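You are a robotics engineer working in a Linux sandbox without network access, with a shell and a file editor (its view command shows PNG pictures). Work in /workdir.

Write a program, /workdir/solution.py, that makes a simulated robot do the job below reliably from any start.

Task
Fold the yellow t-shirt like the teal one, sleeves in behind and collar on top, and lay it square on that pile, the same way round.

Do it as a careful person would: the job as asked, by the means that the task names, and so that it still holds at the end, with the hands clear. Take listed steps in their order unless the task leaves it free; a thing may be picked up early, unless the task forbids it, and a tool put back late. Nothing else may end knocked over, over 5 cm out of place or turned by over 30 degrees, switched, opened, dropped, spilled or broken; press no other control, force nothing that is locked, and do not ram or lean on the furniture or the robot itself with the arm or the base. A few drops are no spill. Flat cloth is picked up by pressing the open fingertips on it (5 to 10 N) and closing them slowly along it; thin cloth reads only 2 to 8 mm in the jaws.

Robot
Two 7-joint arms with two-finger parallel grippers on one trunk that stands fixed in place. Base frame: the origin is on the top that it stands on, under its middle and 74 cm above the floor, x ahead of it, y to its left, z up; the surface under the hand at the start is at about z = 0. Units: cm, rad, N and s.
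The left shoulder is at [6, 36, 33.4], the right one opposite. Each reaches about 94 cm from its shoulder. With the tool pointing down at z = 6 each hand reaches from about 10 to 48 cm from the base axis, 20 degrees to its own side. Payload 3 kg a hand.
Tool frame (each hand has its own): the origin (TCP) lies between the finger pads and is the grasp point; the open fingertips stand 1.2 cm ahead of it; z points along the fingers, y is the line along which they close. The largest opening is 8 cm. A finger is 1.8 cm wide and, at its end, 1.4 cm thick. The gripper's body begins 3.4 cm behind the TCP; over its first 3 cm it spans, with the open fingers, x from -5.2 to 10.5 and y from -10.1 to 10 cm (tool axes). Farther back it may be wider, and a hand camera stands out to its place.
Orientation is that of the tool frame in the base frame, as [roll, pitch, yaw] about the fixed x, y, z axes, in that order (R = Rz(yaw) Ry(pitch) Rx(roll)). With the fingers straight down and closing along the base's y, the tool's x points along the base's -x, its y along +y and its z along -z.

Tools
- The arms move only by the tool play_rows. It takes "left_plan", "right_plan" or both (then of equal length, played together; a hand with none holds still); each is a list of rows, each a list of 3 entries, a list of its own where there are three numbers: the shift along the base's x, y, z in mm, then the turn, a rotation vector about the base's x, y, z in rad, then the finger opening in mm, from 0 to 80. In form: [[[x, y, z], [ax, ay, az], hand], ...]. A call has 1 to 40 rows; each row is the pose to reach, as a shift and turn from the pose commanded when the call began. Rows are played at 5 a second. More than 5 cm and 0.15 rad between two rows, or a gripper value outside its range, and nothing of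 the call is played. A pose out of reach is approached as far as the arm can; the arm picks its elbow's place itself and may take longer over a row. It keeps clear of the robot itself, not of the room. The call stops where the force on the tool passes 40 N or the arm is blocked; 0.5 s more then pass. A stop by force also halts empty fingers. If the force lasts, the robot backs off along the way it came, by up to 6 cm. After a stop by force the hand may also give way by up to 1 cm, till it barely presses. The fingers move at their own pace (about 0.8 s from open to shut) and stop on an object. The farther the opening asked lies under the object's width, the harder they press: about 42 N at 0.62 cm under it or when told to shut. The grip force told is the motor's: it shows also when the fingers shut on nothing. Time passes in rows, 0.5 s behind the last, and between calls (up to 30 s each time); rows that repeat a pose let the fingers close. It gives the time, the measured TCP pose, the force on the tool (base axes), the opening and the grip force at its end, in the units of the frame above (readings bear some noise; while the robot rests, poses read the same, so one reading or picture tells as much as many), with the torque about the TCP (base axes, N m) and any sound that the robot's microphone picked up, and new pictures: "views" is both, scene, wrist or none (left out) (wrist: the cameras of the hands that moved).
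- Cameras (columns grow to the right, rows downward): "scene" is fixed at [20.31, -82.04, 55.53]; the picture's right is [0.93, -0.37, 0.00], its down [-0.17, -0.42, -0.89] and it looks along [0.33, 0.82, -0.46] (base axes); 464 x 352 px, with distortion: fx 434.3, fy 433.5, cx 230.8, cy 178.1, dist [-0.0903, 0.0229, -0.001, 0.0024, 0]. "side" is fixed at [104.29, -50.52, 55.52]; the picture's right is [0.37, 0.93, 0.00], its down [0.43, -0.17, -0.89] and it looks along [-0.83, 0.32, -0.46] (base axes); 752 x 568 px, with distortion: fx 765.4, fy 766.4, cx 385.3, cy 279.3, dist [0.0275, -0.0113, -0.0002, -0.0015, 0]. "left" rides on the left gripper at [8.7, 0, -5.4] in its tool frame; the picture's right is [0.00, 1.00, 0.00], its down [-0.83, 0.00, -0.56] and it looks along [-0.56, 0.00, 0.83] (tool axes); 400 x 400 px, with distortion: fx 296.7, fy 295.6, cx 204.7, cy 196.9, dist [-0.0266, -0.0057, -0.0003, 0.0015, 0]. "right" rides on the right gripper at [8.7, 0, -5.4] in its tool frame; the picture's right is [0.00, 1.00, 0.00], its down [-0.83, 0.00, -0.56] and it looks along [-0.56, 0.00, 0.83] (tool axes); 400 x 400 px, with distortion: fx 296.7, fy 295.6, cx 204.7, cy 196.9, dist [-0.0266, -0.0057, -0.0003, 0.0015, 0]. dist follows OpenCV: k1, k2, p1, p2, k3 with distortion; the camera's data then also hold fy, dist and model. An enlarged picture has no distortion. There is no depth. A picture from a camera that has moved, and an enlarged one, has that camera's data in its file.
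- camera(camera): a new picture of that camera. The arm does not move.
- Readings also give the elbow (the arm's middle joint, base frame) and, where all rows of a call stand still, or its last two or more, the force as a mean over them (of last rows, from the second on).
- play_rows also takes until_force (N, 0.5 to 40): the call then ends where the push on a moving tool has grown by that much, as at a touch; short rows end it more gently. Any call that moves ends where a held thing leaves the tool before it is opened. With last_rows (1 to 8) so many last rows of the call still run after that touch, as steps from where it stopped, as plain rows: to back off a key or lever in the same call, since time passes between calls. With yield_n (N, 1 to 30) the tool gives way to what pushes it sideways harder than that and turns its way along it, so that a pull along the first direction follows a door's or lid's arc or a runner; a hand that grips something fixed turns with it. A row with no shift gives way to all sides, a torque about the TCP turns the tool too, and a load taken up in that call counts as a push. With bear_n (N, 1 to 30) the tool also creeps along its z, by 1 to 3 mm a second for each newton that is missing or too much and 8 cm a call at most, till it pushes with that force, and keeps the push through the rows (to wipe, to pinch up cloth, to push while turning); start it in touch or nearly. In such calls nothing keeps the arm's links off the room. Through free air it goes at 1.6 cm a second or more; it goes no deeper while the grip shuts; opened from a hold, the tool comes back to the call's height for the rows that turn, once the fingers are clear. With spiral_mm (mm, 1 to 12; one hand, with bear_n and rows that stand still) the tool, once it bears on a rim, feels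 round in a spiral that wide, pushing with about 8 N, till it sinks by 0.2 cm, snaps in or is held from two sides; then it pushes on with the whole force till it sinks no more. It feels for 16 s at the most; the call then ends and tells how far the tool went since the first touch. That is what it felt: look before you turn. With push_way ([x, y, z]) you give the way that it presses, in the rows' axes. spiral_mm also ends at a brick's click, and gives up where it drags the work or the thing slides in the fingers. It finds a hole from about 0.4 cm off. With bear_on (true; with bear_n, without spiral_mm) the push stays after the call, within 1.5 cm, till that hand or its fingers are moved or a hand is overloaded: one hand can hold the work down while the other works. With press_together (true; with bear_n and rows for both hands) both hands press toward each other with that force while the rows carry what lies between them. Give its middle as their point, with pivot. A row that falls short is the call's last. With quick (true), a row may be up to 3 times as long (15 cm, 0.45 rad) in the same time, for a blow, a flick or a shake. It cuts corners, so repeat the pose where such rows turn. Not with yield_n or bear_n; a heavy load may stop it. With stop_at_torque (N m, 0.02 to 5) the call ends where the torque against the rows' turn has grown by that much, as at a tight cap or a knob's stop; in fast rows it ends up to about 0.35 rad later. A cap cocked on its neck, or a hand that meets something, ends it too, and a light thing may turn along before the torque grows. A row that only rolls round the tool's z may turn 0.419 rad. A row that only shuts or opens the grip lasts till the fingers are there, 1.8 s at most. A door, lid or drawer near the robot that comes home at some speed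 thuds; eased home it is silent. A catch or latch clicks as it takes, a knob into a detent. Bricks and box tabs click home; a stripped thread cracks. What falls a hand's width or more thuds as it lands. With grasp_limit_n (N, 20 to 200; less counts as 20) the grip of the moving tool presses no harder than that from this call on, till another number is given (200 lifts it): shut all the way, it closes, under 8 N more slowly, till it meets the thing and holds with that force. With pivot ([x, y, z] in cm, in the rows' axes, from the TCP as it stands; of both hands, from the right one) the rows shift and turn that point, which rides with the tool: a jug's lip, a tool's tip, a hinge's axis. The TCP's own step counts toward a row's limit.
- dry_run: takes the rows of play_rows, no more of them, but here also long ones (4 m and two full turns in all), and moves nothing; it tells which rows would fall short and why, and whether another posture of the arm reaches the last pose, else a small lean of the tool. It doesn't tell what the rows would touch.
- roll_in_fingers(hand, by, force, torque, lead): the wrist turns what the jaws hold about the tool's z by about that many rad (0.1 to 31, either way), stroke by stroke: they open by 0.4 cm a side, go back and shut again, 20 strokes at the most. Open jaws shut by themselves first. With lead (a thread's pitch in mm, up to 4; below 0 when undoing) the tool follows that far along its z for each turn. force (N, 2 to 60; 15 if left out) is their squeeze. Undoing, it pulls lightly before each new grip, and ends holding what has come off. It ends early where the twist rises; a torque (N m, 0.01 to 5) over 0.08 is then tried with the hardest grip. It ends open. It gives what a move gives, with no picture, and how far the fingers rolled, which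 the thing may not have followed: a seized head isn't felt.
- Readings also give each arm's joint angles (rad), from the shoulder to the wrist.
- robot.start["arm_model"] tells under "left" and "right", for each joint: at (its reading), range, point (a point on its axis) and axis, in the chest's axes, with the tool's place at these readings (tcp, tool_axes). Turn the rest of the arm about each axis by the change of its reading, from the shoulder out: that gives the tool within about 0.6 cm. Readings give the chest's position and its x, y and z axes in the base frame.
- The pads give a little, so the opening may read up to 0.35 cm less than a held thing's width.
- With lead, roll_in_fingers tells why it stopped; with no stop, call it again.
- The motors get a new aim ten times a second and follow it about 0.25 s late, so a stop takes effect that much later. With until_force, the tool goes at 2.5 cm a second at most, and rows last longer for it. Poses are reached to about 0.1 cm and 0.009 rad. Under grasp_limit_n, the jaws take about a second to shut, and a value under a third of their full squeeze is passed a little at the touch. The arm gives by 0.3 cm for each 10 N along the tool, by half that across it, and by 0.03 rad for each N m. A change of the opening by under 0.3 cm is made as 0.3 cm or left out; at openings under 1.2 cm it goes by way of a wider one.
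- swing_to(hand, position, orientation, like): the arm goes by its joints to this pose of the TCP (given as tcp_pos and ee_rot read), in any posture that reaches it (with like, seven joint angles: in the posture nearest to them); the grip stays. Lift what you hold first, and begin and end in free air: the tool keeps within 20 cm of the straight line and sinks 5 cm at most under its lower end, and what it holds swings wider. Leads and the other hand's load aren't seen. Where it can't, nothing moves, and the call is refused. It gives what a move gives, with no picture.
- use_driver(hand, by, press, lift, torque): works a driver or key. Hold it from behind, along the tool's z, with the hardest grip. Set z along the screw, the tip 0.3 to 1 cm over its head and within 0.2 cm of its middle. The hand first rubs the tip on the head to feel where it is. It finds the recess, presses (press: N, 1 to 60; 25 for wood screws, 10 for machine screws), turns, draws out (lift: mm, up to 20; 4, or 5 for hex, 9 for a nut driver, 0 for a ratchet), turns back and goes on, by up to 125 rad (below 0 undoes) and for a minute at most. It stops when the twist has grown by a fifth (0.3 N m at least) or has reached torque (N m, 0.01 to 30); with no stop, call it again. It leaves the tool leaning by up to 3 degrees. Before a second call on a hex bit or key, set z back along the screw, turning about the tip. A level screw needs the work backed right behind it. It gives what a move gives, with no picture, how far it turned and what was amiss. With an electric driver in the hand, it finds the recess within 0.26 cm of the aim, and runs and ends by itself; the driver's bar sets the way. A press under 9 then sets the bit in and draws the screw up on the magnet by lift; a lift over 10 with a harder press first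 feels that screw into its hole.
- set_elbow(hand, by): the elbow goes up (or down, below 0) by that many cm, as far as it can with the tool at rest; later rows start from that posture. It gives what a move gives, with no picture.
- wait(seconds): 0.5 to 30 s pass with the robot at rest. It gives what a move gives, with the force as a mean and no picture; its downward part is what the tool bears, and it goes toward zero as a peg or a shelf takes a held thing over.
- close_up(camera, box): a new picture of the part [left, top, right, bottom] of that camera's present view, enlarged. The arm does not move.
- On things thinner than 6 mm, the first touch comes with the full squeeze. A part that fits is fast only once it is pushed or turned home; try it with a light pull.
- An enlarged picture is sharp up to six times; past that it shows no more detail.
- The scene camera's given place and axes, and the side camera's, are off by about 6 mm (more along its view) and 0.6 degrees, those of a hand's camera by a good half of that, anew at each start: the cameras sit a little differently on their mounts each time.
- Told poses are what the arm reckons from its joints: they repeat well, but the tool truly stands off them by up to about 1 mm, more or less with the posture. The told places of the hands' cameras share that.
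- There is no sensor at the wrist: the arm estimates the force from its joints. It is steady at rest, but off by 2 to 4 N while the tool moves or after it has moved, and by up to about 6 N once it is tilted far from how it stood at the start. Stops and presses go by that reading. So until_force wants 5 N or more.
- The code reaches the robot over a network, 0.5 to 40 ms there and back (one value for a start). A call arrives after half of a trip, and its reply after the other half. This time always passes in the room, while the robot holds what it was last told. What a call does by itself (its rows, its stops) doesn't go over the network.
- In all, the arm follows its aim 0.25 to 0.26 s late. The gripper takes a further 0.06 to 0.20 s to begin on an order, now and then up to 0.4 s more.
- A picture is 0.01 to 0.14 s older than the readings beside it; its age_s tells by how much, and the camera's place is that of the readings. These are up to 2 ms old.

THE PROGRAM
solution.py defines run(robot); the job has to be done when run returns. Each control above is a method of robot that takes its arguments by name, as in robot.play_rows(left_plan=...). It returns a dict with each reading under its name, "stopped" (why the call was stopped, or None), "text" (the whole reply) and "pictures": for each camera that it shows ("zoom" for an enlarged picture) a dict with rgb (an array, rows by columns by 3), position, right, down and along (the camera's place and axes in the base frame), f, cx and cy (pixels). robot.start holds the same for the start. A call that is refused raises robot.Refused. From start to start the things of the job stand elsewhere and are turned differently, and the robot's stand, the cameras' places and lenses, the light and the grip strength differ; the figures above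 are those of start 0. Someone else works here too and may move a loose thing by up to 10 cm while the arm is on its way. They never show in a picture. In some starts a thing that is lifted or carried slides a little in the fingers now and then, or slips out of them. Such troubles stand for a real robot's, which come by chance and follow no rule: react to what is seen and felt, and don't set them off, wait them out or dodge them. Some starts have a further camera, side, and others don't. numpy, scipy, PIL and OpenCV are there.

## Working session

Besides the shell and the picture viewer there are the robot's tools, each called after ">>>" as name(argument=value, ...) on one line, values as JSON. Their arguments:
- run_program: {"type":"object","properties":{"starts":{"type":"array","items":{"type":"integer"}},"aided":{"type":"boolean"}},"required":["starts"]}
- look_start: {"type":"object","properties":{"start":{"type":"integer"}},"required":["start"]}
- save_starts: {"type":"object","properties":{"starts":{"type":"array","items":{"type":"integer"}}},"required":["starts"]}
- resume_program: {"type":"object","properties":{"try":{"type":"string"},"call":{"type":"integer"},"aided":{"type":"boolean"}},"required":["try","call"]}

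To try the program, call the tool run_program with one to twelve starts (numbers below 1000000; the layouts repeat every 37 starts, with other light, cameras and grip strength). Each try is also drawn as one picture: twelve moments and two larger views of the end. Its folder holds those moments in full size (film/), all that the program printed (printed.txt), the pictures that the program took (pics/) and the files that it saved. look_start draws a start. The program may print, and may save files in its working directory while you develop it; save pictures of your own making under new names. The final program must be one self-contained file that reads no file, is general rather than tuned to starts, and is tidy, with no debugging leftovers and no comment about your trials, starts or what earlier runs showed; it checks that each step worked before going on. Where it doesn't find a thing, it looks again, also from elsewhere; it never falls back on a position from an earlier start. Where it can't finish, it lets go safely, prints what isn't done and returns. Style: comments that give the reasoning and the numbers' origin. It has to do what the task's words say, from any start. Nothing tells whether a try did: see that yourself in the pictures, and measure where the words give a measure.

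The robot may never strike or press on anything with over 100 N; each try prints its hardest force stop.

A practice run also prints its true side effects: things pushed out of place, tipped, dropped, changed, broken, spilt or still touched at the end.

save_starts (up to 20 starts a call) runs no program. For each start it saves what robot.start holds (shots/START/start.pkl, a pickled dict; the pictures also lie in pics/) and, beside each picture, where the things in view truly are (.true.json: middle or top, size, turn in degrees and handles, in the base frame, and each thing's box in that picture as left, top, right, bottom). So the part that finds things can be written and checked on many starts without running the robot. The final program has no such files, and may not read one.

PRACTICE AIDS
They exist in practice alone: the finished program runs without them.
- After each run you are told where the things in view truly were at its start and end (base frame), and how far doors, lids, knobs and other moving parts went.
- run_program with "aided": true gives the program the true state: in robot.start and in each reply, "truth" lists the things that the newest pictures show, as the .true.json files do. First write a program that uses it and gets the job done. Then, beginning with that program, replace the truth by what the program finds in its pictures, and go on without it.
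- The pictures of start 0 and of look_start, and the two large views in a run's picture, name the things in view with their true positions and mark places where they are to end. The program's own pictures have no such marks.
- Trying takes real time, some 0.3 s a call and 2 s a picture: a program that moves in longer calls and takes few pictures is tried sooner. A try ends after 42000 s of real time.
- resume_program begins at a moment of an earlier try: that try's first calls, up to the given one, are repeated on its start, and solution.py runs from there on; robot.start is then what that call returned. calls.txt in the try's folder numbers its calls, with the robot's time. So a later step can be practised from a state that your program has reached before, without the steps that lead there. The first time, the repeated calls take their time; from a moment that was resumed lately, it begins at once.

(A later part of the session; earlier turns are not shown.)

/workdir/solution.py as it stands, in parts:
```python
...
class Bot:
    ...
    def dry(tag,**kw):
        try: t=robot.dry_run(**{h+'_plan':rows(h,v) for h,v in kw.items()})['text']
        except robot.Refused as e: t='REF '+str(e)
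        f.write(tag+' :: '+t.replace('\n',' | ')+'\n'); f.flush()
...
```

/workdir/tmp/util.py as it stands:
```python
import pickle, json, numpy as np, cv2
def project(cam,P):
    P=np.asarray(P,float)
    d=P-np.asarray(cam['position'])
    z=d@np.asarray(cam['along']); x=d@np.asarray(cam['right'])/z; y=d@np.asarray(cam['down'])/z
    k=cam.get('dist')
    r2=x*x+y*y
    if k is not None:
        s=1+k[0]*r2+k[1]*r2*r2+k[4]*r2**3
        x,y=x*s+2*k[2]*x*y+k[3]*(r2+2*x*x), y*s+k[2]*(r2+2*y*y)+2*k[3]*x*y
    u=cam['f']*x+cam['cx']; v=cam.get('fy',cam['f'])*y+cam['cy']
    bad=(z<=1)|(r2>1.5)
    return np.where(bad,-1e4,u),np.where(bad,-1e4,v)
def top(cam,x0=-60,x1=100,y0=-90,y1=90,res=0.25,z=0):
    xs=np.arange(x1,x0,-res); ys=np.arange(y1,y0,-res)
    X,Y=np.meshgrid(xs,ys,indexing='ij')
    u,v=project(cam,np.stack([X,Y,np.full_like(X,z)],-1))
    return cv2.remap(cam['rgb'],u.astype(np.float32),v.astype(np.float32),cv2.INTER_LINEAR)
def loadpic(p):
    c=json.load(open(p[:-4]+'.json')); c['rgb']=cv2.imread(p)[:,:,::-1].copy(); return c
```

>>> run_program(starts=[21,58,95,132], aided=true)

```text
start 21: the program ran to its end; ended at 7 s after 86 calls; force stops 0; side effects: none; picture: runs/007_start21/film.png
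truly, at the start (base frame, cm): yellow t-shirt middle [21.5, 14.1, 2.8], its own corners (two of the hem, then the upper outer ends) [[28.0, 13.6, 0.2], [23.4, 21.6, 0.2], [19.9, 23.6, 0.1], [27.4, 6.9, 0.1]], the middle of its top edge [11.3, 14.1, 0.2], 21% lying open; folded teal t-shirt middle [48.4, 26.8, 3.1], turned 94.0 degrees; folded white t-shirt middle [48.4, 26.2, 1.0], turned 92.0 degrees
truly, at the end (base frame, cm): yellow t-shirt middle [21.5, 14.1, 2.8], its own corners (two of the hem, then the upper outer ends) [[28.0, 13.6, 0.2], [23.4, 21.6, 0.2], [19.9, 23.6, 0.1], [27.4, 6.9, 0.1]], the middle of its top edge [11.3, 14.1, 0.2], 21% lying open; folded teal t-shirt middle [48.4, 26.8, 3.1], turned 94.0 degrees; folded white t-shirt middle [48.4, 26.2, 1.0], turned 92.0 degrees

start 58: the program ran to its end; ended at 6 s after 62 calls; force stops 0; side effects: none; picture: runs/007_start58/film.png
truly, at the start (base frame, cm): yellow t-shirt middle [21.5, 14.1, 2.8], its own corners (two of the hem, then the upper outer ends) [[28.0, 13.6, 0.2], [23.4, 21.6, 0.2], [19.9, 23.6, 0.1], [27.4, 6.9, 0.1]], the middle of its top edge [11.3, 14.1, 0.2], 21% lying open; folded teal t-shirt middle [48.4, 26.8, 3.1], turned 94.0 degrees; folded white t-shirt middle [48.4, 26.2, 1.0], turned 92.0 degrees
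truly, at the end (base frame, cm): yellow t-shirt middle [21.5, 14.1, 2.8], its own corners (two of the hem, then the upper outer ends) [[28.0, 13.6, 0.2], [23.4, 21.6, 0.2], [19.9, 23.6, 0.1], [27.4, 6.9, 0.1]], the middle of its top edge [11.3, 14.1, 0.2], 21% lying open; folded teal t-shirt middle [48.4, 26.8, 3.1], turned 94.0 degrees; folded white t-shirt middle [48.4, 26.2, 1.0], turned 92.0 degrees

start 95: the program ran to its end; ended at 5 s after 97 calls; force stops 0; side effects: none; picture: runs/007_start95/film.png
truly, at the start (base frame, cm): yellow t-shirt middle [21.5, 14.1, 2.8], its own corners (two of the hem, then the upper outer ends) [[28.0, 13.6, 0.2], [23.4, 21.6, 0.2], [19.9, 23.6, 0.1], [27.4, 6.9, 0.1]], the middle of its top edge [11.3, 14.1, 0.2], 21% lying open; folded teal t-shirt middle [48.4, 26.8, 3.1], turned 94.0 degrees; folded white t-shirt middle [48.4, 26.2, 1.0], turned 92.0 degrees
truly, at the end (base frame, cm): yellow t-shirt middle [21.5, 14.1, 2.8], its own corners (two of the hem, then the upper outer ends) [[28.0, 13.6, 0.2], [23.4, 21.6, 0.2], [19.9, 23.6, 0.1], [27.4, 6.9, 0.1]], the middle of its top edge [11.3, 14.1, 0.2], 21% lying open; folded teal t-shirt middle [48.4, 26.8, 3.1], turned 94.0 degrees; folded white t-shirt middle [48.4, 26.2, 1.0], turned 92.0 degrees

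start 132: the program ran to its end; ended at 6 s after 74 calls; force stops 0; side effects: none; picture: runs/007_start132/film.png
truly, at the start (base frame, cm): yellow t-shirt middle [21.5, 14.1, 2.8], its own corners (two of the hem, then the upper outer ends) [[28.0, 13.6, 0.2], [23.4, 21.6, 0.2], [19.9, 23.6, 0.1], [27.4, 6.9, 0.1]], the middle of its top edge [11.3, 14.1, 0.2], 21% lying open; folded teal t-shirt middle [48.4, 26.8, 3.1], turned 94.0 degrees; folded white t-shirt middle [48.4, 26.2, 1.0], turned 92.0 degrees
truly, at the end (base frame, cm): yellow t-shirt middle [21.5, 14.1, 2.8], its own corners (two of the hem, then the upper outer ends) [[28.0, 13.6, 0.2], [23.4, 21.6, 0.2], [19.9, 23.6, 0.1], [27.4, 6.9, 0.1]], the middle of its top edge [11.3, 14.1, 0.2], 21% lying open; folded teal t-shirt middle [48.4, 26.8, 3.1], turned 94.0 degrees; folded white t-shirt middle [48.4, 26.2, 1.0], turned 92.0 degrees
```

```bash
cd /workdir; cat runs/007_start*/dry.txt | sed 's/.*:: //' | sed 's/[-0-9.]\+/N/g' | sort | uniq -c | sort -rn | cut -c1-520 | head -16
```

```text
    189 every row is in reach
     27 right hand would fall short: row N (row N: the arm is stretched; short by N cm and N rad; no clear posture reaches the last pose from here)
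     10 right hand would fall short: row N (row N: the arm would meet the robot's body; short by N cm and N rad; no clear posture reaches the last pose from here; it does with the tool turned by [N, N, N] rad about the base axes)
      8 left hand would fall short: row N (row N: the arm would meet the other arm; short by N cm and N rad; no clear posture reaches the last pose from here; it does with the tool turned by [N, N, N] rad about the base axes)
      8 left hand would fall short: row N (row N: the arm would meet the other arm; short by N cm and N rad; another posture of the arm reaches the last pose)
      7 right hand would fall short: row N (row N: the arm is stretched; short by N cm and N rad; no clear posture reaches the last pose from here; it does with the tool turned by [N, N, N] rad about the base axes)
      7 right hand would fall short: row N (row N: joint N at its end (N is at the shoulder); short by N cm and N rad; no clear posture reaches the last pose from here)
      6 left hand would fall short: row N, N (row N: the arm would meet the robot's body; short by N cm and N rad; no clear posture reaches the last pose from here; it does with the tool turned by [N, N, N] rad about the base axes)
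      6 left hand would fall short: row N, N (row N: joint N at its end (N is at the shoulder); short by N cm and N rad; another posture of the arm reaches the last pose)
      6 left hand would fall short: row N (row N: the arm would meet the robot's body; short by N cm and N rad; no clear posture reaches the last pose from here; it does with the tool turned by [N, N, N] rad about the base axes)
      5 right hand would fall short: row N (row N: the arm would meet the robot's body; short by N cm and N rad; no clear posture reaches the last pose from here)
      5 right hand would fall short: row N (row N: the arm would meet the other arm; short by N cm and N rad; another posture of the arm reaches the last pose)
      5 left hand would fall short: row N, N (row N: the arm would meet the robot's body; short by N cm and N rad; no clear posture reaches the last pose from here)
      5 left hand would fall short: row N (row N: the arm would meet the other arm; short by N cm and N rad; another posture of the arm reaches the last pose) | right hand would fall short: row N (row N: the arm would meet the other arm; short by N cm and N rad; another posture of the arm reaches the last pose)
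      4 right hand would fall short: row N (row N: joint N at its end (N is at the shoulder); short by N cm and N rad; no clear posture reaches the last pose from here; it does with the tool turned by [N, N, N] rad about the base axes)
      3 right hand would fall short: row N (row N: joint N, N at its end (N is at the shoulder); short by N cm and N rad; no clear posture reaches the last pose from here)
```

```bash
cd /workdir; python3 - <<'E'
import glob,re,collections
g=collections.OrderedDict()
for f in sorted(glob.glob('runs/007_start*/dry.txt')):
    for l in open(f):
        tag,t=l.split(' :: '); a,b=tag.rsplit(' ',1)
        if tag.startswith('post'):
            p=tag.split(); a=' '.join([p[0],p[1],p[3]]); b=p[2]
        c='.' if 'every row' in t else ('S' if 'stretched' in t else 'B' if "robot's body" in t else 'O' if 'other arm' in t else 'J'+re.search(r'joint ([\d, ]+) at',t).group(1) if 'joint' in t else '?')
        m=re.search(r'short by ([\d.]+)',t)
        g.setdefault(a,[]).append(b.split('=')[1]+c+(f'({m.group(1)})' if m else ''))
for a,v in g.items(): print(a,' '.join(v))
E
```

```text
far tilt=0 z=1.5 65. 70. 75. 80. 85S(5.4) 90S(10.5)
far tilt=0 z=30 65. 70. 75. 80S(1.5) 85S(6.3) 90S(11.2)
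far tilt=0 z=50 65. 70. 75S(4.1) 80S(8.5) 85S(13.0) 90S(17.5)
far tilt=0 z=70 65S(8.6) 70S(12.2) 75S(15.9) 80S(19.7) 85S(23.7) 90S(27.8)
far tilt=0.3 z=1.5 65. 70. 75. 80. 85. 90S(5.6)
far tilt=0.3 z=30 65. 70. 75. 80. 85. 90S(5.4)
far tilt=0.3 z=50 65. 70. 75. 80S(2.0) 85S(7.1) 90S(12.1)
far tilt=0.3 z=70 65S(2.2) 70S(6.2) 75S(10.3) 80S(14.5) 85S(18.8) 90S(23.1)
far tilt=0.55 z=1.5 65. 70. 75. 80. 85. 90S(2.4)
far tilt=0.55 z=30 65. 70. 75. 80. 85. 90S(0.5)
far tilt=0.55 z=50 65. 70. 75. 80. 85S(1.3) 90S(6.9)
far tilt=0.55 z=70 65. 70. 75S(4.4) 80S(9.1) 85S(13.8) 90S(18.6)
near tilt=0 rel=0 30. 27. 24. 21B(0.7) 18J4(12.5) 15J4(16.5) 12J4(19.3)
near tilt=0 rel=1.57 30. 27. 24. 21. 18J4(12.4) 15J4(16.0) 12J4(19.2)
near tilt=0 rel=-1.57 30. 27. 24. 21. 18J4(12.8) 15J4(16.0) 12J2, 4(19.1)
near tilt=-0.3 rel=0 30. 27. 24. 21. 18B(1.6) 15J4(8.1) 12J4(14.1)
near tilt=-0.3 rel=1.57 30. 27. 24. 21. 18B(1.4) 15B(7.9) 12J2, 4(13.0)
near tilt=-0.3 rel=-1.57 30. 27. 24. 21. 18B(1.5) 15J4(8.2) 12J2, 4(14.0)
near tilt=-0.55 rel=0 30. 27. 24. 21. 18. 15B(2.4) 12B(7.0)
near tilt=-0.55 rel=1.57 30. 27. 24. 21. 18. 15B(3.2) 12B(7.0)
near tilt=-0.55 rel=-1.57 30. 27. 24. 21. 18. 15B(3.5) 12B(7.8)
near tilt=-0.8 rel=0 30. 27. 24. 21. 18. 15. 12B(3.4)
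near tilt=-0.8 rel=1.57 30. 27. 24. 21. 18. 15. 12B(4.8)
near tilt=-0.8 rel=-1.57 30. 27. 24. 21. 18. 15B(0.4) 12B(5.0)
post yaw=0 y=0 20. 16. 13B(2.6) 10B(1.8) 7B(4.7)
post yaw=0 y=-10 20. 16. 13. 10. 7B(1.1)
post yaw=0 y=-20 20. 16B(6.4) 13B(3.3) 10B(6.4) 7B(9.5)
post yaw=-0.8 y=0 20. 16. 13. 10. 7B(4.7)
post yaw=-0.8 y=-10 20. 16. 13. 10B(0.9) 7B(6.1)
post yaw=-0.8 y=-20 20. 16B(3.2) 13B(6.2) 10B(9.3) 7B(12.0)
post yaw=-1.57 y=0 20. 16. 13B(3.8) 10B(1.5) 7B(4.4)
post yaw=-1.57 y=-10 20. 16. 13. 10. 7.
post yaw=-1.57 y=-20 20. 16. 13. 10O(2.0) 7O(5.4)
post yaw=-2.4 y=0 20. 16. 13. 10. 7B(4.7)
post yaw=-2.4 y=-10 20. 16. 13. 10. 7B(5.1)
post yaw=-2.4 y=-20 20. 16. 13. 10O(2.0) 7O(5.3)
pair c=38,0 a=0 tilt=0 22. 19. 17. 15. 13. 11.
pair c=38,0 a=0 tilt=0.3 22. 19. 17. 15. 13. 11.
pair c=38,0 a=0.8 tilt=0 22. 19. 17. 15O(0.9) 13O(1.3) 11O(3.5)
pair c=38,0 a=0.8 tilt=0.3 22J4(6.4) 19J4(6.4) 17J4(6.4) 15J4(6.4) 13J4(6.4) 11J4(6.4)
pair c=38,0 a=-0.8 tilt=0 22. 19. 17. 15. 13. 11.
pair c=38,0 a=-0.8 tilt=0.3 22. 19. 17. 15. 13. 11.
pair c=38,0 a=1.57 tilt=0 22. 19O(1.1) 17O(2.5) 15O(2.3) 13O(3.8) 11O(4.0)
pair c=38,0 a=1.57 tilt=0.3 22. 19. 17. 15. 13. 11.
pair c=38,-30 a=0 tilt=0 22. 19O(1.4) 17O(3.1) 15O(3.1) 13. 11O(4.8)
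pair c=38,-30 a=0 tilt=0.3 22. 19. 17. 15. 13. 11.
pair c=38,-30 a=0.8 tilt=0 22. 19. 17O(1.1) 15O(3.2) 13O(4.1) 11O(4.8)
pair c=38,-30 a=0.8 tilt=0.3 22. 19. 17. 15. 13. 11.
pair c=38,-30 a=-0.8 tilt=0 22O(2.4) 19O(3.3) 17O(3.6) 15O(3.1) 13O(3.3) 11O(3.4)
pair c=38,-30 a=-0.8 tilt=0.3 22. 19. 17. 15. 13O(0.7) 11O(1.9)
pair c=38,-30 a=1.57 tilt=0 22. 19. 17. 15. 13. 11.
pair c=38,-30 a=1.57 tilt=0.3 22O(7.6) 19O(7.6) 17O(7.6) 15O(7.6) 13O(7.6) 11O(7.6)
```

```bash
cd /workdir
cd tmp; cat > t3.py <<'E'
from util import *
import glob
for s in [1,2,3,4,5,6,8,9,10,13,21,31]:
    P=f'../runs/006_start{s}/pics/'
    t=json.load(open(f'../shots/{s}/pics/000_scene.true.json'))['things']
    side='left' if t[1]['centre'][1]>0 else 'right'
    c=loadpic(P+f'001_{side}.png'); hsv=cv2.cvtColor(cv2.GaussianBlur(c['rgb'],(0,0),1).astype(np.float32)/255,cv2.COLOR_RGB2HSV)
    o=[]
    for name,p,r in (('Y',t[0]['centre'],5),('T',t[1]['centre'],6),('tab',[18,0 ,0],7)):
        g=np.mgrid[-r:r:.3,-r:r:.3].reshape(2,-1).T; u,v=project(c,np.array(p)+np.c_[g,0*g[:,0]])
        x=hsv[v.astype(int).clip(0,399),u.astype(int).clip(0,399)]; q=np.percentile(x,[2,98],axis=0)
        o.append(f'{name} h{q[0,0]:.0f}-{q[1,0]:.0f} s{q[0,1]:.2f}-{q[1,1]:.2f} v{q[0,2]:.2f}-{q[1,2]:.2f}')
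    print(s,' | '.join(o))
E
python3 t3.py
```

```text
1 Y h44-48 s0.60-0.71 v0.60-0.95 | T h173-177 s0.41-0.49 v0.52-0.62 | tab h86-112 s0.18-0.21 v0.64-0.75
2 Y h44-48 s0.59-0.70 v0.50-0.91 | T h174-177 s0.42-0.49 v0.49-0.60 | tab h91-116 s0.17-0.19 v0.56-0.67
3 Y h48-50 s0.60-0.69 v0.46-0.67 | T h178-181 s0.50-0.59 v0.31-0.43 | tab h99-134 s0.20-0.25 v0.43-0.51
4 Y h49-53 s0.57-0.67 v0.45-0.75 | T h178-181 s0.49-0.60 v0.28-0.45 | tab h92-138 s0.17-0.24 v0.51-0.62
5 Y h46-50 s0.60-0.71 v0.59-0.85 | T h173-176 s0.44-0.51 v0.49-0.60 | tab h96-116 s0.21-0.23 v0.61-0.65
6 Y h46-49 s0.58-0.70 v0.42-0.65 | T h180-183 s0.50-0.58 v0.32-0.40 | tab h111-131 s0.19-0.24 v0.37-0.42
8 Y h43-47 s0.61-0.71 v0.51-0.80 | T h173-176 s0.41-0.48 v0.44-0.54 | tab h89-109 s0.17-0.20 v0.55-0.65
9 Y h44-47 s0.61-0.71 v0.53-0.86 | T h175-180 s0.44-0.53 v0.32-0.52 | tab h77-114 s0.17-0.21 v0.56-0.66
10 Y h41-44 s0.63-0.75 v0.45-0.68 | T h174-178 s0.43-0.51 v0.35-0.44 | tab h88-110 s0.19-0.22 v0.45-0.50
13 Y h45-47 s0.60-0.70 v0.46-0.82 | T h177-181 s0.44-0.51 v0.43-0.53 | tab h108-126 s0.15-0.19 v0.55-0.63
21 Y h43-48 s0.52-0.71 v0.49-0.88 | T h172-177 s0.43-0.54 v0.27-0.49 | tab h47-112 s0.16-0.60 v0.51-0.88
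31 Y h44-47 s0.63-0.75 v0.40-0.71 | T h179-186 s0.51-0.62 v0.26-0.36 | tab h66-118 s0.19-0.24 v0.44-0.52
```

```bash
cd /workdir; cat > dev/a_core.py <<'E'
import cv2
import numpy as np
from scipy import ndimage, optimize
from scipy.spatial.transform import Rotation

HANDS = ('left', 'right')
OTHER = {'left': 'right', 'right': 'left'}
SIDE = {'left': 1, 'right': -1}
BASE = {'left': np.array([6.0, 36.0]), 'right': np.array([6.0, -36.0])}
CAMERA_AT = np.array([8.7, 0.0, -5.4])
CAMERA_SLANT = 0.594


def unit(angle):
    return np.stack([np.cos(angle), np.sin(angle)], -1)


def bearing(v):
    return np.arctan2(v[..., 1], v[..., 0])


def wrap(angle):
    return (angle + np.pi) % (2 * np.pi) - np.pi


def length(v):
    return np.linalg.norm(v, axis=-1)


def project(pic, points):
    d = points - np.asarray(pic['position'])
    depth = d @ np.asarray(pic['along'])
    ahead = depth > 1
    depth = np.where(ahead, depth, 1)
    x, y = d @ np.asarray(pic['right']) / depth, d @ np.asarray(pic['down']) / depth
    r2 = x * x + y * y
    k1, k2, p1, p2, k3 = pic.get('dist', np.zeros(5))
    radial = 1 + r2 * (k1 + r2 * (k2 + r2 * k3))
    u = pic['f'] * (x * radial + 2 * p1 * x * y + p2 * (r2 + 2 * x * x)) + pic['cx']
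    v = pic.get('fy', pic['f']) * (y * radial + p1 * (r2 + 2 * y * y) + 2 * p2 * x * y) + pic['cy']
    good = ahead & (r2 < 1.5)
    return np.where(good, u, -99).astype(np.float32), np.where(good, v, -99).astype(np.float32)


def hsv(rgb):
    return cv2.split(cv2.cvtColor(cv2.GaussianBlur(rgb, (0, 0), 0.8).astype(np.float32) / 255, cv2.COLOR_RGB2HSV))


def is_yellow(rgb):
    h, s, v = hsv(rgb)
    return (h > 33) & (h < 66) & (s > 0.48) & (v > 0.08)


def is_teal(rgb):
    h, s, v = hsv(rgb)
    return (h > 164) & (h < 200) & (s > 0.33) & (v > 0.12)


def is_table(rgb):
    h, s, v = hsv(rgb)
    return (h > 62) & (h < 152) & (s > 0.1) & (s < 0.5) & (v > 0.1)


class Grid:
    def __init__(self, centre, half, step):
        self.step = step
        self.origin = np.asarray(centre[:2], float) - half
        self.n = int(2 * half / step)
        self.xy = self.origin + step * np.moveaxis(np.indices((self.n, self.n)), 0, -1)

    def sample(self, pic, image, z, outside=0):
        u, v = project(pic, np.dstack([self.xy, np.full((self.n, self.n), z)]))
        return cv2.remap(image.astype(np.float32), u, v, cv2.INTER_LINEAR, borderValue=outside)

    def read(self, field, xy):
        index = np.moveaxis((xy - self.origin) / self.step, -1, 0)
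        return ndimage.map_coordinates(field, index.reshape(2, -1), order=1, mode='nearest').reshape(xy.shape[:-1])


def largest(mask):
    labels, count = ndimage.label(mask)
    if not count:
        return mask
    return labels == 1 + np.argmax(np.bincount(labels.ravel())[1:])


def find_table(pics):
    grid = Grid((25, 0), 95, 1.0)
    score = np.zeros((grid.n, grid.n))
    for pic in pics:
        rgb = pic['rgb']
        top = is_table(rgb) | is_yellow(rgb) | is_teal(rgb)
        h, s, v = hsv(rgb)
        vote = np.where(top, 1.0, np.where((s > 0.1) & (h < 45), -1.0, -0.3))
        score += grid.sample(pic, vote, 0.0)
    score = np.clip(score, -1, 1)
    seen = score != 0
    xy, score = grid.xy[seen], score[seen]
    best = (-np.inf,)
    for angle in np.radians(np.arange(0, 90)):
        ways = unit(angle + np.arange(4) * np.pi / 2)
        along = np.rint(xy @ ways.T).astype(int)
        edges = np.full(4, 30)
        for k in list(range(4)) * 3:
            inside = (np.delete(along, k, 1) <= np.delete(edges, k)).all(1)
            gain = np.cumsum(np.bincount(along[inside, k].clip(0), score[inside]))
            edges[k] = np.argmax(gain)
        if gain.max() > best[0]:
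            best = (gain.max(), ways, edges.astype(float))
    return best[1], best[2]
E
cd tmp; cat > t4.py <<'E'
import sys,time; sys.path.insert(0,'../dev')
from a_core import *
import util,json
out=[]
for s in [1,2,3,4,5,6,8,9,10,13,21,31]:
    P=f'../runs/006_start{s}/pics/'
    pics=[util.loadpic(P+f'001_{h}.png') for h in HANDS]
    t0=time.time(); w,e=find_table(pics)
    t=json.load(open(f'../shots/{s}/pics/000_scene.true.json'))['things'][1]
    print(s,round(time.time()-t0,2),np.degrees(bearing(w[0])).round(),e,'pile',(w[:2]@t['centre'][:2]).round(1),t['yaw'])
E
python3 t4.py
```

```text
1 1.38 45.0 [68. 30. 41. 39.] pile [ 47.7 -23.1] 53.0
2 1.32 44.0 [58. 30. 20. 39.] pile [ 38.9 -22.5] 43.0
3 1.36 45.0 [40. 41. 29. 78.] pile [-12.8 -60.7] -48.0
4 0.98 45.0 [40. 39. 30. 68.] pile [-14.4 -51.3] -44.0
5 1.29 44.0 [83. 35. 20. 34.] pile [ 62.3 -18.2] 50.0
6 1.21 46.0 [82. 34. 21. 35.] pile [ 63.4 -20.1] 48.0
8 1.27 44.0 [68. 30. 40. 39.] pile [ 43.5 -22.2] 51.0
9 1.24 44.0 [39. 42. 29. 77.] pile [-12.1 -59.1] -46.0
10 1.31 46.0 [82. 33. 21. 35.] pile [ 55.4 -19.1] 55.0
13 1.26 45.0 [62. 29. 37. 40.] pile [ 40.1 -24.5] 49.0
21 1.23 0.0 [64. 43.  4. 76.] pile [48.4 26.8] 94.0
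31 1.26 45.0 [34. 21. 35. 73.] pile [-17.6 -51.7] -39.0
```

```bash
cd /workdir; cat > dev/b_arms.py <<'E'


def pose(xy, z, yaw, lean=(0, 0), grip=0):
    return np.array([xy[0], xy[1], z, yaw, lean[0], lean[1], grip], float)


def attitude(p):
    tip = np.stack([p[..., 5], -p[..., 4], 0 * p[..., 4]], -1)
    return Rotation.from_rotvec(tip) * Rotation.from_euler('z', p[..., 3]) * Rotation.from_euler('y', np.pi)


def camera_pose(at, target, grip=80, yaw=None):
    d = np.asarray(target, float) - at
    yaw = bearing(d) if yaw is None else yaw
    p = pose(at, at[2], yaw, d[:2] / (length(d[:2]) + 1e-9) * np.arctan2(length(d[:2]), -d[2]) - CAMERA_SLANT * unit(yaw), grip)
    p[:3] -= attitude(p).apply(CAMERA_AT)
    return p


class Arms:
    def __init__(self, robot):
        self.robot = robot
        self.reading = robot.start
        self.grip = {h: 80.0 if robot.start[h + '_width'] > 4 else 0.0 for h in HANDS}

    def width(self, hand):
        return self.reading[hand + '_width']

    def now(self, hand):
        place = np.array(self.reading[hand + '_tcp_pos'])
        turn = Rotation.from_euler('xyz', self.reading[hand + '_ee_rot'])
        z = turn.apply([0, 0, 1])
        lean = z[:2] / (length(z[:2]) + 1e-9) * np.arctan2(length(z[:2]), -z[2])
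        x = (Rotation.from_rotvec([-lean[1], lean[0], 0]) * turn).apply([-1, 0, 0])
        middle = bearing(place[:2] - BASE[hand]) - SIDE[hand] * 0.785
        return pose(place, place[2], middle + wrap(bearing(x) - middle), lean, self.grip[hand])

    def rows(self, hand, path):
        start = self.now(hand)
        turns = (attitude(path) * attitude(start).inv()).as_rotvec()
        return [[((p[:3] - start[:3]) * 10).tolist(), t.tolist(), float(p[6])] for p, t in zip(path, turns)]

    def play(self, paths, **options):
        count = len(next(iter(paths.values())))
        for i in range(0, count, 40):
            plans = {h + '_plan': self.rows(h, np.array(p[i:i + 40])) for h, p in paths.items()}
            self.reading = self.robot.play_rows(**plans, **options)
            for h, p in paths.items():
                self.grip[h] = p[i:i + 40][-1][6]
            LOG.call(self, paths, options)
            if self.reading['stopped']:
                return False
        return all(length(self.now(h)[:3] - p[-1][:3]) < 1.0 for h, p in paths.items())

    def move(self, *stops, **options):
        """stops: dicts hand -> pose, with optional 'speed' (cm/s) and 'stay' (rows)"""
        at = {h: self.now(h) for h in HANDS if any(h in s for s in stops)}
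        paths = {h: [] for h in at}
        for stop in stops:
            goal = {h: np.array(stop.get(h, at[h]), float) for h in at}
            step = stop.get('speed', 23) / 5
            count = max(max(length(goal[h][:3] - at[h][:3]) / step, (abs(goal[h][3] - at[h][3]) * 0.3 + length(goal[h][4:6] - at[h][4:6]) * 0.3
                            + 0.7 * length(goal[h][3:6] - at[h][3:6])) / 0.14) for h in at)
            count = max(1, int(np.ceil(count)))
            for h in at:
                for t in [*np.arange(1, count + 1) / count, *[1] * stop.get('stay', 0)]:
                    paths[h].append(np.append((at[h] + t * (goal[h] - at[h]))[:6], goal[h][6]))
            at = goal
        return self.play(paths, **options)

    def picture(self, camera, box=None):
        if box is None:
            return self.robot.camera(camera=camera)['pictures'][camera]
        return self.robot.close_up(camera=camera, box=[int(b) for b in box])['pictures']['zoom']
E
cat > dev/log.py <<'E'


import os, time, json
class Log:
    def __init__(s): s.f=open('log.txt','a'); s.t0=time.time(); s.n=0
    def __call__(s,*a): print(*a,file=s.f,flush=True)
    def call(s,arms,paths,opt):
        l=arms.reading; s.n+=1
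        o=[f"m{s.n} t={l['time_s']:.1f} real={time.time()-s.t0:.0f} rows={len(next(iter(paths.values())))}"]
        for h,p in paths.items():
            e=length(arms.now(h)[:3]-p[-1][:3])
            o.append(f"{h[0]}:{np.round(arms.now(h)[:6],1).tolist()} F{l[h+'_force']} w{l[h+'_width']}"+(f' ERR{e:.1f}' if e>0.4 else ''))
        s(*o,opt or '', l['stopped'] or '')
        for line in l['text'].split('\n'):
            if not any(line.startswith(k) for k in ('time_s','left_','right_','chest','left joints','right joints','stopped')): s('     |',line[:300])
    def truth(s,rep,tag=''):
        for t in rep.get('truth',[]):
            if 'yellow' in t['name']: s(tag,'TRUTH',t['own_corners'],'neck',t['neck'],'open',t['lies_open'],'top',t['top_z']); return t
LOG=Log()
START=int(os.getcwd().split('start')[-1].split('_')[0]) if 'start' in os.getcwd() else -1
E
cat > dev/x2.py <<'E'

def fit_yaw(h,xy,yaw,period=2*np.pi):
    mid=bearing(np.asarray(xy[:2])-BASE[h])-SIDE[h]*0.785
    return mid+(yaw-mid+period/2)%period-period/2
def withz(p,z,grip=None):
    p=p.copy(); p[2]=z
    if grip is not None: p[6]=grip
    return p
def pinch(A,g,force=7):
    A.move({h:withz(p,5) for h,p in g.items()},dict({h:withz(p,1.7) for h,p in g.items()},speed=8))
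    A.play({h:[withz(p,1.7)]*3+[withz(p,1.7,0)]*4 for h,p in g.items()},bear_n=force)
def run(robot):
    k=[0,3,4,7,9,11,12,14,15,17,18,19].index(START)
    A=Arms(robot); y=LOG.truth(robot.start)
    A.move(dict(left=camera_pose(np.array([33,24,72]),[40,24,0]),right=camera_pose(np.array([33,-24,72]),[40,-24,0])),views='wrist')
    ways,edges=find_table(list(A.reading['pictures'].values())); cmax=edges[np.argmax(ways@[1,1])]; LOG('cmax',cmax)
    a_,c_=unit(-np.pi/4),unit(np.pi/4)
    T=lambda a,c:a*a_+c*c_
    tip=np.array(y['own_corners'][2][:2]); d=np.array(y['centre'][:2])-tip; d/=length(d)
    g=pose(tip+d*1.0,12,fit_yaw('right',tip,bearing(d)),grip=35)
    H=np.array([44,-12])
    look=camera_pose(np.array([25,20,52]),[*H,38])
    A.move(dict(right=g,left=look))
    pinch(A,dict(right=g))
    up=pose(H,68,0.3)
    A.move(dict(right=withz(g,20,0)),dict(right=up))
    for j in range(3):
        if j: up[3]+=0.8; A.move(dict(right=up))
        r=robot.close_up(camera='left',box=[70,90,330,350]); y=LOG.truth(r) or LOG.truth(robot.camera(camera='left'))
    s2=np.array(y['own_corners'][3]); h2=np.array(y['own_corners'][0])
    if k%2==0:
        # in the air
        want=2.0; turn=wrap(want-bearing(s2-h2)); up[3]=fit_yaw('right',H,up[3]+turn); up[3]=np.clip(up[3],-1.2,3.9)
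        A.move(dict(right=up,stay=2)); y=LOG.truth(robot.camera(camera='left')); s2=np.array(y['own_corners'][3])
        app=want-np.pi+0.1; dd=unit(app)
        q=pose(s2[:2]+dd*0.7,s2[2]+1.5,app,dd*0.95,60); pre=q.copy(); pre[:2]-=dd*8; pre[2]+=3
        A.move(dict(left=pre),views='wrist'); A.move(dict(left=q,speed=12),dict(left=withz(q,q[2],0),stay=2),views='wrist'); LOG.truth(A.reading)
    else:
        # legs on the table, side by side
        want=np.pi/4 if k%4==1 else np.pi*0.75
        turn=wrap(want-bearing(s2-h2)); up[3]=np.clip(fit_yaw('right',H,up[3]+turn),-1.2,3.9)
        p0=pose(T(22,cmax-20),49,up[3]); p1=pose(T(56,cmax-20),24,up[3])
        A.move(dict(right=p0,left=camera_pose(np.array([28,26,50]),[*T(28,cmax-20),0])),dict(right=p1,speed=18,stay=1),views='wrist'); y=LOG.truth(A.reading)
        tip=np.array(y['own_corners'][3][:2]); q=pose(tip+a_*1.2,10,fit_yaw('left',tip,-np.pi/4),grip=35)
        A.move(dict(left=q)); pinch(A,dict(left=q)); A.move(dict(left=withz(q,12,0)))
    W=[40,42,38][k//4]/2
    if (k//2)%2==0:
        # over the edge
        m=43
        P=lambda c,z:dict(left=pose(T(m-W,c),z,-np.pi/4-0.0),right=pose(T(m+W,c),z,3*np.pi/4,(0.15,0)))
        A.move(P(cmax-8,46),views='both'); LOG.truth(A.reading)
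        A.move(P(cmax+5,44),P(cmax+5,10),dict(P(cmax-39,5),speed=20),dict(P(cmax-41,2.2),speed=10),views='both'); LOG.truth(A.reading)
    else:
        m=cmax-21
        P=lambda a,z:dict(left=pose(T(a,m+W),z,-3*np.pi/4),right=pose(T(a,m-W),z,np.pi/4))
        A.move(P(30,46),views='both'); LOG.truth(A.reading)
        A.move(P(20,41),dict(P(50,7),speed=20),dict(P(56,2.2),speed=10),views='both'); LOG.truth(A.reading)
    n={h:A.now(h) for h in HANDS}
    A.move(dict({h:withz(p,p[2],40) for h,p in n.items()},stay=1),{h:withz(p,16,40) for h,p in n.items()})
    c=T(43,cmax-21)
    A.move(dict(left=camera_pose(np.array([*c,62])+[-6,16,0],[*c,0],yaw=-0.5),right=pose([42,-55],40,0,grip=80)),views='both'); LOG.truth(A.reading)
    robot.close_up(camera='left',box=[50,50,350,350])
E
cat dev/a_core.py dev/log.py dev/b_arms.py dev/x2.py > solution.py; python3 -c "
import sys; sys.path.insert(0,'.')
import os; os.chdir('tmp')
from solution import *
p=pose([1,2],3,0.7,unit(0.7)*0.5); print(attitude(p).as_matrix().round(2))
p=camera_pose(np.array([25,20,52]),[44,-12,38]); print(p, attitude(p).apply([-.56,0,.83]), (np.array([19,-32,-14]))/39.8)
"
```

```text
[[-0.67 -0.64  0.37]
 [-0.57  0.76  0.31]
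 [-0.48 -0.   -0.88]]
[30.21784673 11.21204761 52.62926007 -1.03498509  0.31499521 -0.53051824
 80.        ] [ 0.47836026 -0.80565939 -0.35296517] [ 0.47738693 -0.8040201  -0.35175879]
```

>>> run_program(starts=[0,3,4,7,9,11,12,14,15,17,18,19], aided=true)

```text
start 0: the program ran to its end; ended at 49 s after 19 calls; force stops 0; side effects: none; picture: runs/008_start0/film.png
truly, at the start (base frame, cm): yellow t-shirt middle [46.7, -24.5, 2.8], its own corners (two of the hem, then the upper outer ends) [[40.4, -26.3, 0.2], [47.5, -32.2, 0.2], [51.5, -32.9, 0.1], [38.7, -19.8, 0.1]], the middle of its top edge [56.3, -21.0, 0.2], 21% lying open; folded teal t-shirt middle [27.4, -47.6, 3.1], turned -47.0 degrees; folded white t-shirt middle [27.2, -47.6, 1.0], turned -50.0 degrees
truly, at the end (base frame, cm): yellow t-shirt middle [38.4, -23.3, 0.7], its own corners (two of the hem, then the upper outer ends) [[42.1, 2.6, 0.2], [63.8, -21.9, 0.9], [47.3, -45.0, 0.1], [15.5, -15.7, 0.2]], the middle of its top edge [38.2, -23.1, 0.6], 71% lying open; folded teal t-shirt middle [27.2, -47.5, 3.1], turned -48.0 degrees; folded white t-shirt middle [27.2, -47.6, 1.0], turned -50.0 degrees

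start 3: the program ran to its end; ended at 54 s after 20 calls; force stops 0; side effects: none; picture: runs/008_start3/film.png
truly, at the start (base frame, cm): yellow t-shirt middle [49.6, -27.9, 2.8], its own corners (two of the hem, then the upper outer ends) [[44.3, -31.7, 0.2], [52.9, -34.9, 0.2], [57.0, -34.2, 0.1], [40.4, -26.2, 0.1]], the middle of its top edge [57.4, -21.3, 0.2], 21% lying open; folded teal t-shirt middle [33.9, -52.0, 3.1], turned -48.0 degrees; folded white t-shirt middle [33.8, -52.1, 1.0], turned -51.0 degrees
truly, at the end (base frame, cm): yellow t-shirt middle [36.7, -23.5, 0.7], its own corners (two of the hem, then the upper outer ends) [[37.6, 2.3, 0.2], [61.5, -20.0, 1.1], [47.1, -45.4, 0.1], [14.5, -15.0, 0.7]], the middle of its top edge [38.1, -22.7, 0.6], 69% lying open; folded teal t-shirt middle [30.8, -54.3, 3.1], turned -51.0 degrees; folded white t-shirt middle [32.1, -53.6, 1.0], turned -53.0 degrees

start 4: the program ran to its end; ended at 40 s after 19 calls; force stops 0; side effects: none; picture: runs/008_start4/film.png
truly, at the start (base frame, cm): yellow t-shirt middle [37.7, -17.4, 2.8], its own corners (two of the hem, then the upper outer ends) [[32.4, -21.1, 0.2], [40.9, -24.4, 0.2], [44.9, -23.8, 0.1], [28.6, -15.6, 0.1]], the middle of its top edge [45.6, -11.0, 0.2], 21% lying open; folded teal t-shirt middle [26.1, -46.5, 3.1], turned -44.0 degrees; folded white t-shirt middle [25.8, -46.4, 1.0], turned -47.0 degrees
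truly, at the end (base frame, cm): yellow t-shirt middle [21.0, -20.6, 2.4], its own corners (two of the hem, then the upper outer ends) [[22.0, -21.9, 0.2], [12.8, -21.5, 1.2], [22.2, -32.6, 1.5], [23.7, -23.8, 0.1]], the middle of its top edge [21.3, -15.2, 5.0], 21% lying open; folded teal t-shirt middle [26.1, -46.5, 3.1], turned -44.0 degrees; folded white t-shirt middle [25.8, -46.4, 1.0], turned -47.0 degrees

start 7: the program ran to its end; ended at 47 s after 20 calls; force stops 0; side effects: none; picture: runs/008_start7/film.png
truly, at the start (base frame, cm): yellow t-shirt middle [46.3, -26.9, 2.8], its own corners (two of the hem, then the upper outer ends) [[40.1, -29.1, 0.2], [47.5, -34.5, 0.2], [51.5, -35.0, 0.1], [37.9, -22.7, 0.1]], the middle of its top edge [55.6, -22.8, 0.2], 20% lying open; folded teal t-shirt middle [28.9, -46.3, 3.1], turned -41.0 degrees; folded white t-shirt middle [28.6, -45.8, 1.0], turned -43.0 degrees
truly, at the end (base frame, cm): yellow t-shirt middle [36.9, -9.6, 1.4], its own corners (two of the hem, then the upper outer ends) [[45.4, 5.1, 0.2], [24.2, -17.3, 0.1], [21.9, -25.9, 0.1], [54.1, 4.1, -1.4]], the middle of its top edge [36.4, -9.1, 1.0], 33% lying open; folded teal t-shirt middle [28.9, -46.3, 3.1], turned -41.0 degrees; folded white t-shirt middle [28.6, -45.8, 1.0], turned -43.0 degrees

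start 9: the program ran to its end; ended at 48 s after 19 calls; force stops 0; side effects: none; picture: runs/008_start9/film.png
truly, at the start (base frame, cm): yellow t-shirt middle [45.4, -25.2, 2.8], its own corners (two of the hem, then the upper outer ends) [[41.4, -30.5, 0.2], [50.6, -30.9, 0.2], [54.2, -29.1, 0.1], [36.1, -26.4, 0.1]], the middle of its top edge [50.9, -16.7, 0.2], 20% lying open; folded teal t-shirt middle [32.4, -50.9, 3.1], turned -46.0 degrees; folded white t-shirt middle [32.2, -50.9, 1.0], turned -49.0 degrees
truly, at the end (base frame, cm): yellow t-shirt middle [36.9, -24.5, 0.7], its own corners (two of the hem, then the upper outer ends) [[39.6, 1.3, 0.2], [62.0, -22.1, 1.1], [47.3, -46.4, 0.1], [14.9, -15.7, 0.1]], the middle of its top edge [37.1, -24.3, 0.6], 72% lying open; folded teal t-shirt middle [28.4, -52.9, 3.1], turned -54.0 degrees; folded white t-shirt middle [30.1, -52.5, 1.0], turned -53.0 degrees

start 11: the program ran to its end; ended at 55 s after 20 calls; force stops 0; side effects: none; picture: runs/008_start11/film.png
truly, at the start (base frame, cm): yellow t-shirt middle [43.7, -23.0, 2.8], its own corners (two of the hem, then the upper outer ends) [[37.8, -25.9, 0.2], [45.8, -30.4, 0.2], [49.9, -30.4, 0.1], [34.9, -19.8, 0.1]], the middle of its top edge [52.4, -17.8, 0.2], 21% lying open; folded teal t-shirt middle [25.7, -44.3, 3.1], turned -46.0 degrees; folded white t-shirt middle [25.4, -44.3, 1.0], turned -48.0 degrees
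truly, at the end (base frame, cm): yellow t-shirt middle [34.3, -24.1, 0.6], its own corners (two of the hem, then the upper outer ends) [[33.5, 1.4, 0.2], [58.3, -18.9, 1.2], [46.4, -46.5, 0.1], [13.6, -14.5, 0.2]], the middle of its top edge [36.8, -23.9, 0.6], 68% lying open; folded teal t-shirt middle [25.7, -44.3, 3.1], turned -46.0 degrees; folded white t-shirt middle [25.4, -44.3, 1.0], turned -48.0 degrees

start 12: the program ran to its end; ended at 41 s after 19 calls; force stops 0; side effects: child tee is still touched; picture: runs/008_start12/film.png
truly, at the start (base frame, cm): yellow t-shirt middle [49.7, -33.0, 2.8], its own corners (two of the hem, then the upper outer ends) [[43.6, -35.4, 0.2], [51.2, -40.6, 0.2], [55.2, -40.9, 0.1], [41.2, -29.1, 0.1]], the middle of its top edge [58.8, -28.6, 0.2], 20% lying open; folded teal t-shirt middle [28.5, -54.9, 3.1], turned -45.0 degrees; folded white t-shirt middle [28.2, -54.8, 1.0], turned -48.0 degrees
truly, at the end (base frame, cm): yellow t-shirt middle [12.9, -23.0, 3.2], its own corners (two of the hem, then the upper outer ends) [[19.4, -23.1, 0.2], [6.0, -24.4, 1.0], [16.3, -24.8, 8.0], [18.4, -28.4, 0.3]], the middle of its top edge [11.0, -17.3, 4.5], 16% lying open

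start 14: the program ran to its end; ended at 53 s after 20 calls; force stops 0; side effects: none; picture: runs/008_start14/film.png
truly, at the start (base frame, cm): yellow t-shirt middle [44.5, -19.6, 2.8], its own corners (two of the hem, then the upper outer ends) [[38.1, -21.2, 0.2], [44.9, -27.4, 0.2], [48.9, -28.2, 0.1], [36.6, -14.6, 0.1]], the middle of its top edge [54.2, -16.5, 0.2], 20% lying open; folded teal t-shirt middle [28.8, -48.5, 3.1], turned -42.0 degrees; folded white t-shirt middle [28.5, -48.2, 1.0], turned -45.0 degrees
truly, at the end (base frame, cm): yellow t-shirt middle [31.8, -11.5, 1.6], its own corners (two of the hem, then the upper outer ends) [[44.6, 2.4, 0.2], [19.5, -15.9, 0.2], [16.3, -29.1, 1.5], [48.8, 3.2, 0.1]], the middle of its top edge [29.8, -12.8, 1.3], 29% lying open; folded teal t-shirt middle [28.8, -48.5, 3.1], turned -42.0 degrees; folded white t-shirt middle [28.5, -48.2, 1.0], turned -45.0 degrees

start 15: the program ran to its end; ended at 48 s after 19 calls; force stops 0; side effects: none; picture: runs/008_start15/film.png
truly, at the start (base frame, cm): yellow t-shirt middle [46.6, -35.2, 2.8], its own corners (two of the hem, then the upper outer ends) [[40.7, -38.2, 0.2], [48.8, -42.6, 0.2], [52.8, -42.6, 0.1], [37.8, -32.2, 0.1]], the middle of its top edge [55.3, -30.0, 0.2], 20% lying open; folded teal t-shirt middle [31.2, -57.4, 3.1], turned -37.0 degrees; folded white t-shirt middle [30.7, -56.8, 1.0], turned -40.0 degrees
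truly, at the end (base frame, cm): yellow t-shirt middle [56.7, -28.7, 1.2], its own corners (two of the hem, then the upper outer ends) [[72.7, -19.5, -5.8], [66.3, -30.1, 0.6], [40.7, -48.1, 0.6], [69.8, -15.9, -0.3]], the middle of its top edge [60.0, -37.1, 0.2], 33% lying open; folded teal t-shirt middle [31.1, -57.6, 3.1], turned -37.0 degrees; folded white t-shirt middle [30.7, -56.8, 1.0], turned -40.0 degrees

start 17: the program ran to its end; ended at 48 s after 20 calls; force stops 0; side effects: none; picture: runs/008_start17/film.png
truly, at the start (base frame, cm): yellow t-shirt middle [42.2, -18.7, 2.8], its own corners (two of the hem, then the upper outer ends) [[36.7, -22.2, 0.2], [45.1, -25.9, 0.2], [49.1, -25.4, 0.1], [33.1, -16.5, 0.1]], the middle of its top edge [50.3, -12.6, 0.2], 21% lying open; folded teal t-shirt middle [25.7, -44.5, 3.1], turned -42.0 degrees; folded white t-shirt middle [25.4, -44.3, 1.0], turned -45.0 degrees
truly, at the end (base frame, cm): yellow t-shirt middle [34.3, -23.7, 0.8], its own corners (two of the hem, then the upper outer ends) [[30.5, 0.9, 0.2], [56.9, -17.8, 1.3], [45.2, -45.6, 0.5], [14.5, -17.9, 0.8]], the middle of its top edge [39.0, -22.4, 0.6], 63% lying open; folded teal t-shirt middle [25.7, -44.5, 3.1], turned -42.0 degrees; folded white t-shirt middle [25.4, -44.3, 1.0], turned -45.0 degrees

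start 18: the program ran to its end; ended at 47 s after 19 calls; force stops 0; side effects: none; picture: runs/008_start18/film.png
truly, at the start (base frame, cm): yellow t-shirt middle [39.7, -16.6, 2.8], its own corners (two of the hem, then the upper outer ends) [[33.2, -17.7, 0.2], [39.5, -24.3, 0.2], [43.4, -25.5, 0.1], [32.2, -11.0, 0.1]], the middle of its top edge [49.6, -14.2, 0.2], 20% lying open; folded teal t-shirt middle [25.7, -44.0, 3.1], turned -43.0 degrees; folded white t-shirt middle [25.3, -43.8, 1.0], turned -45.0 degrees
truly, at the end (base frame, cm): yellow t-shirt middle [36.3, -10.5, 1.5], its own corners (two of the hem, then the upper outer ends) [[49.0, 0.8, 0.3], [36.4, -8.2, 1.3], [18.3, -23.5, 0.1], [49.6, 2.5, 0.3]], the middle of its top edge [33.8, -12.4, 0.2], 35% lying open; folded teal t-shirt middle [25.7, -44.0, 3.1], turned -43.0 degrees; folded white t-shirt middle [25.3, -43.8, 1.0], turned -45.0 degrees

start 19: the program ran to its end; ended at 51 s after 20 calls; force stops 0; side effects: none; picture: runs/008_start19/film.png
truly, at the start (base frame, cm): yellow t-shirt middle [45.4, -22.0, 2.8], its own corners (two of the hem, then the upper outer ends) [[38.9, -23.0, 0.2], [45.1, -29.8, 0.2], [49.0, -31.0, 0.1], [38.0, -16.4, 0.1]], the middle of its top edge [55.3, -19.7, 0.2], 21% lying open; folded teal t-shirt middle [27.0, -46.5, 3.1], turned -45.0 degrees; folded white t-shirt middle [26.7, -46.4, 1.0], turned -47.0 degrees
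truly, at the end (base frame, cm): yellow t-shirt middle [40.7, -8.0, 1.6], its own corners (two of the hem, then the upper outer ends) [[57.2, 1.0, 0.0], [46.5, -5.4, 3.8], [22.9, -25.9, 1.6], [52.5, 5.1, -0.5]], the middle of its top edge [40.9, -11.6, 0.2], 33% lying open; folded teal t-shirt middle [27.0, -46.5, 3.1], turned -45.0 degrees; folded white t-shirt middle [26.7, -46.4, 1.0], turned -47.0 degrees
```

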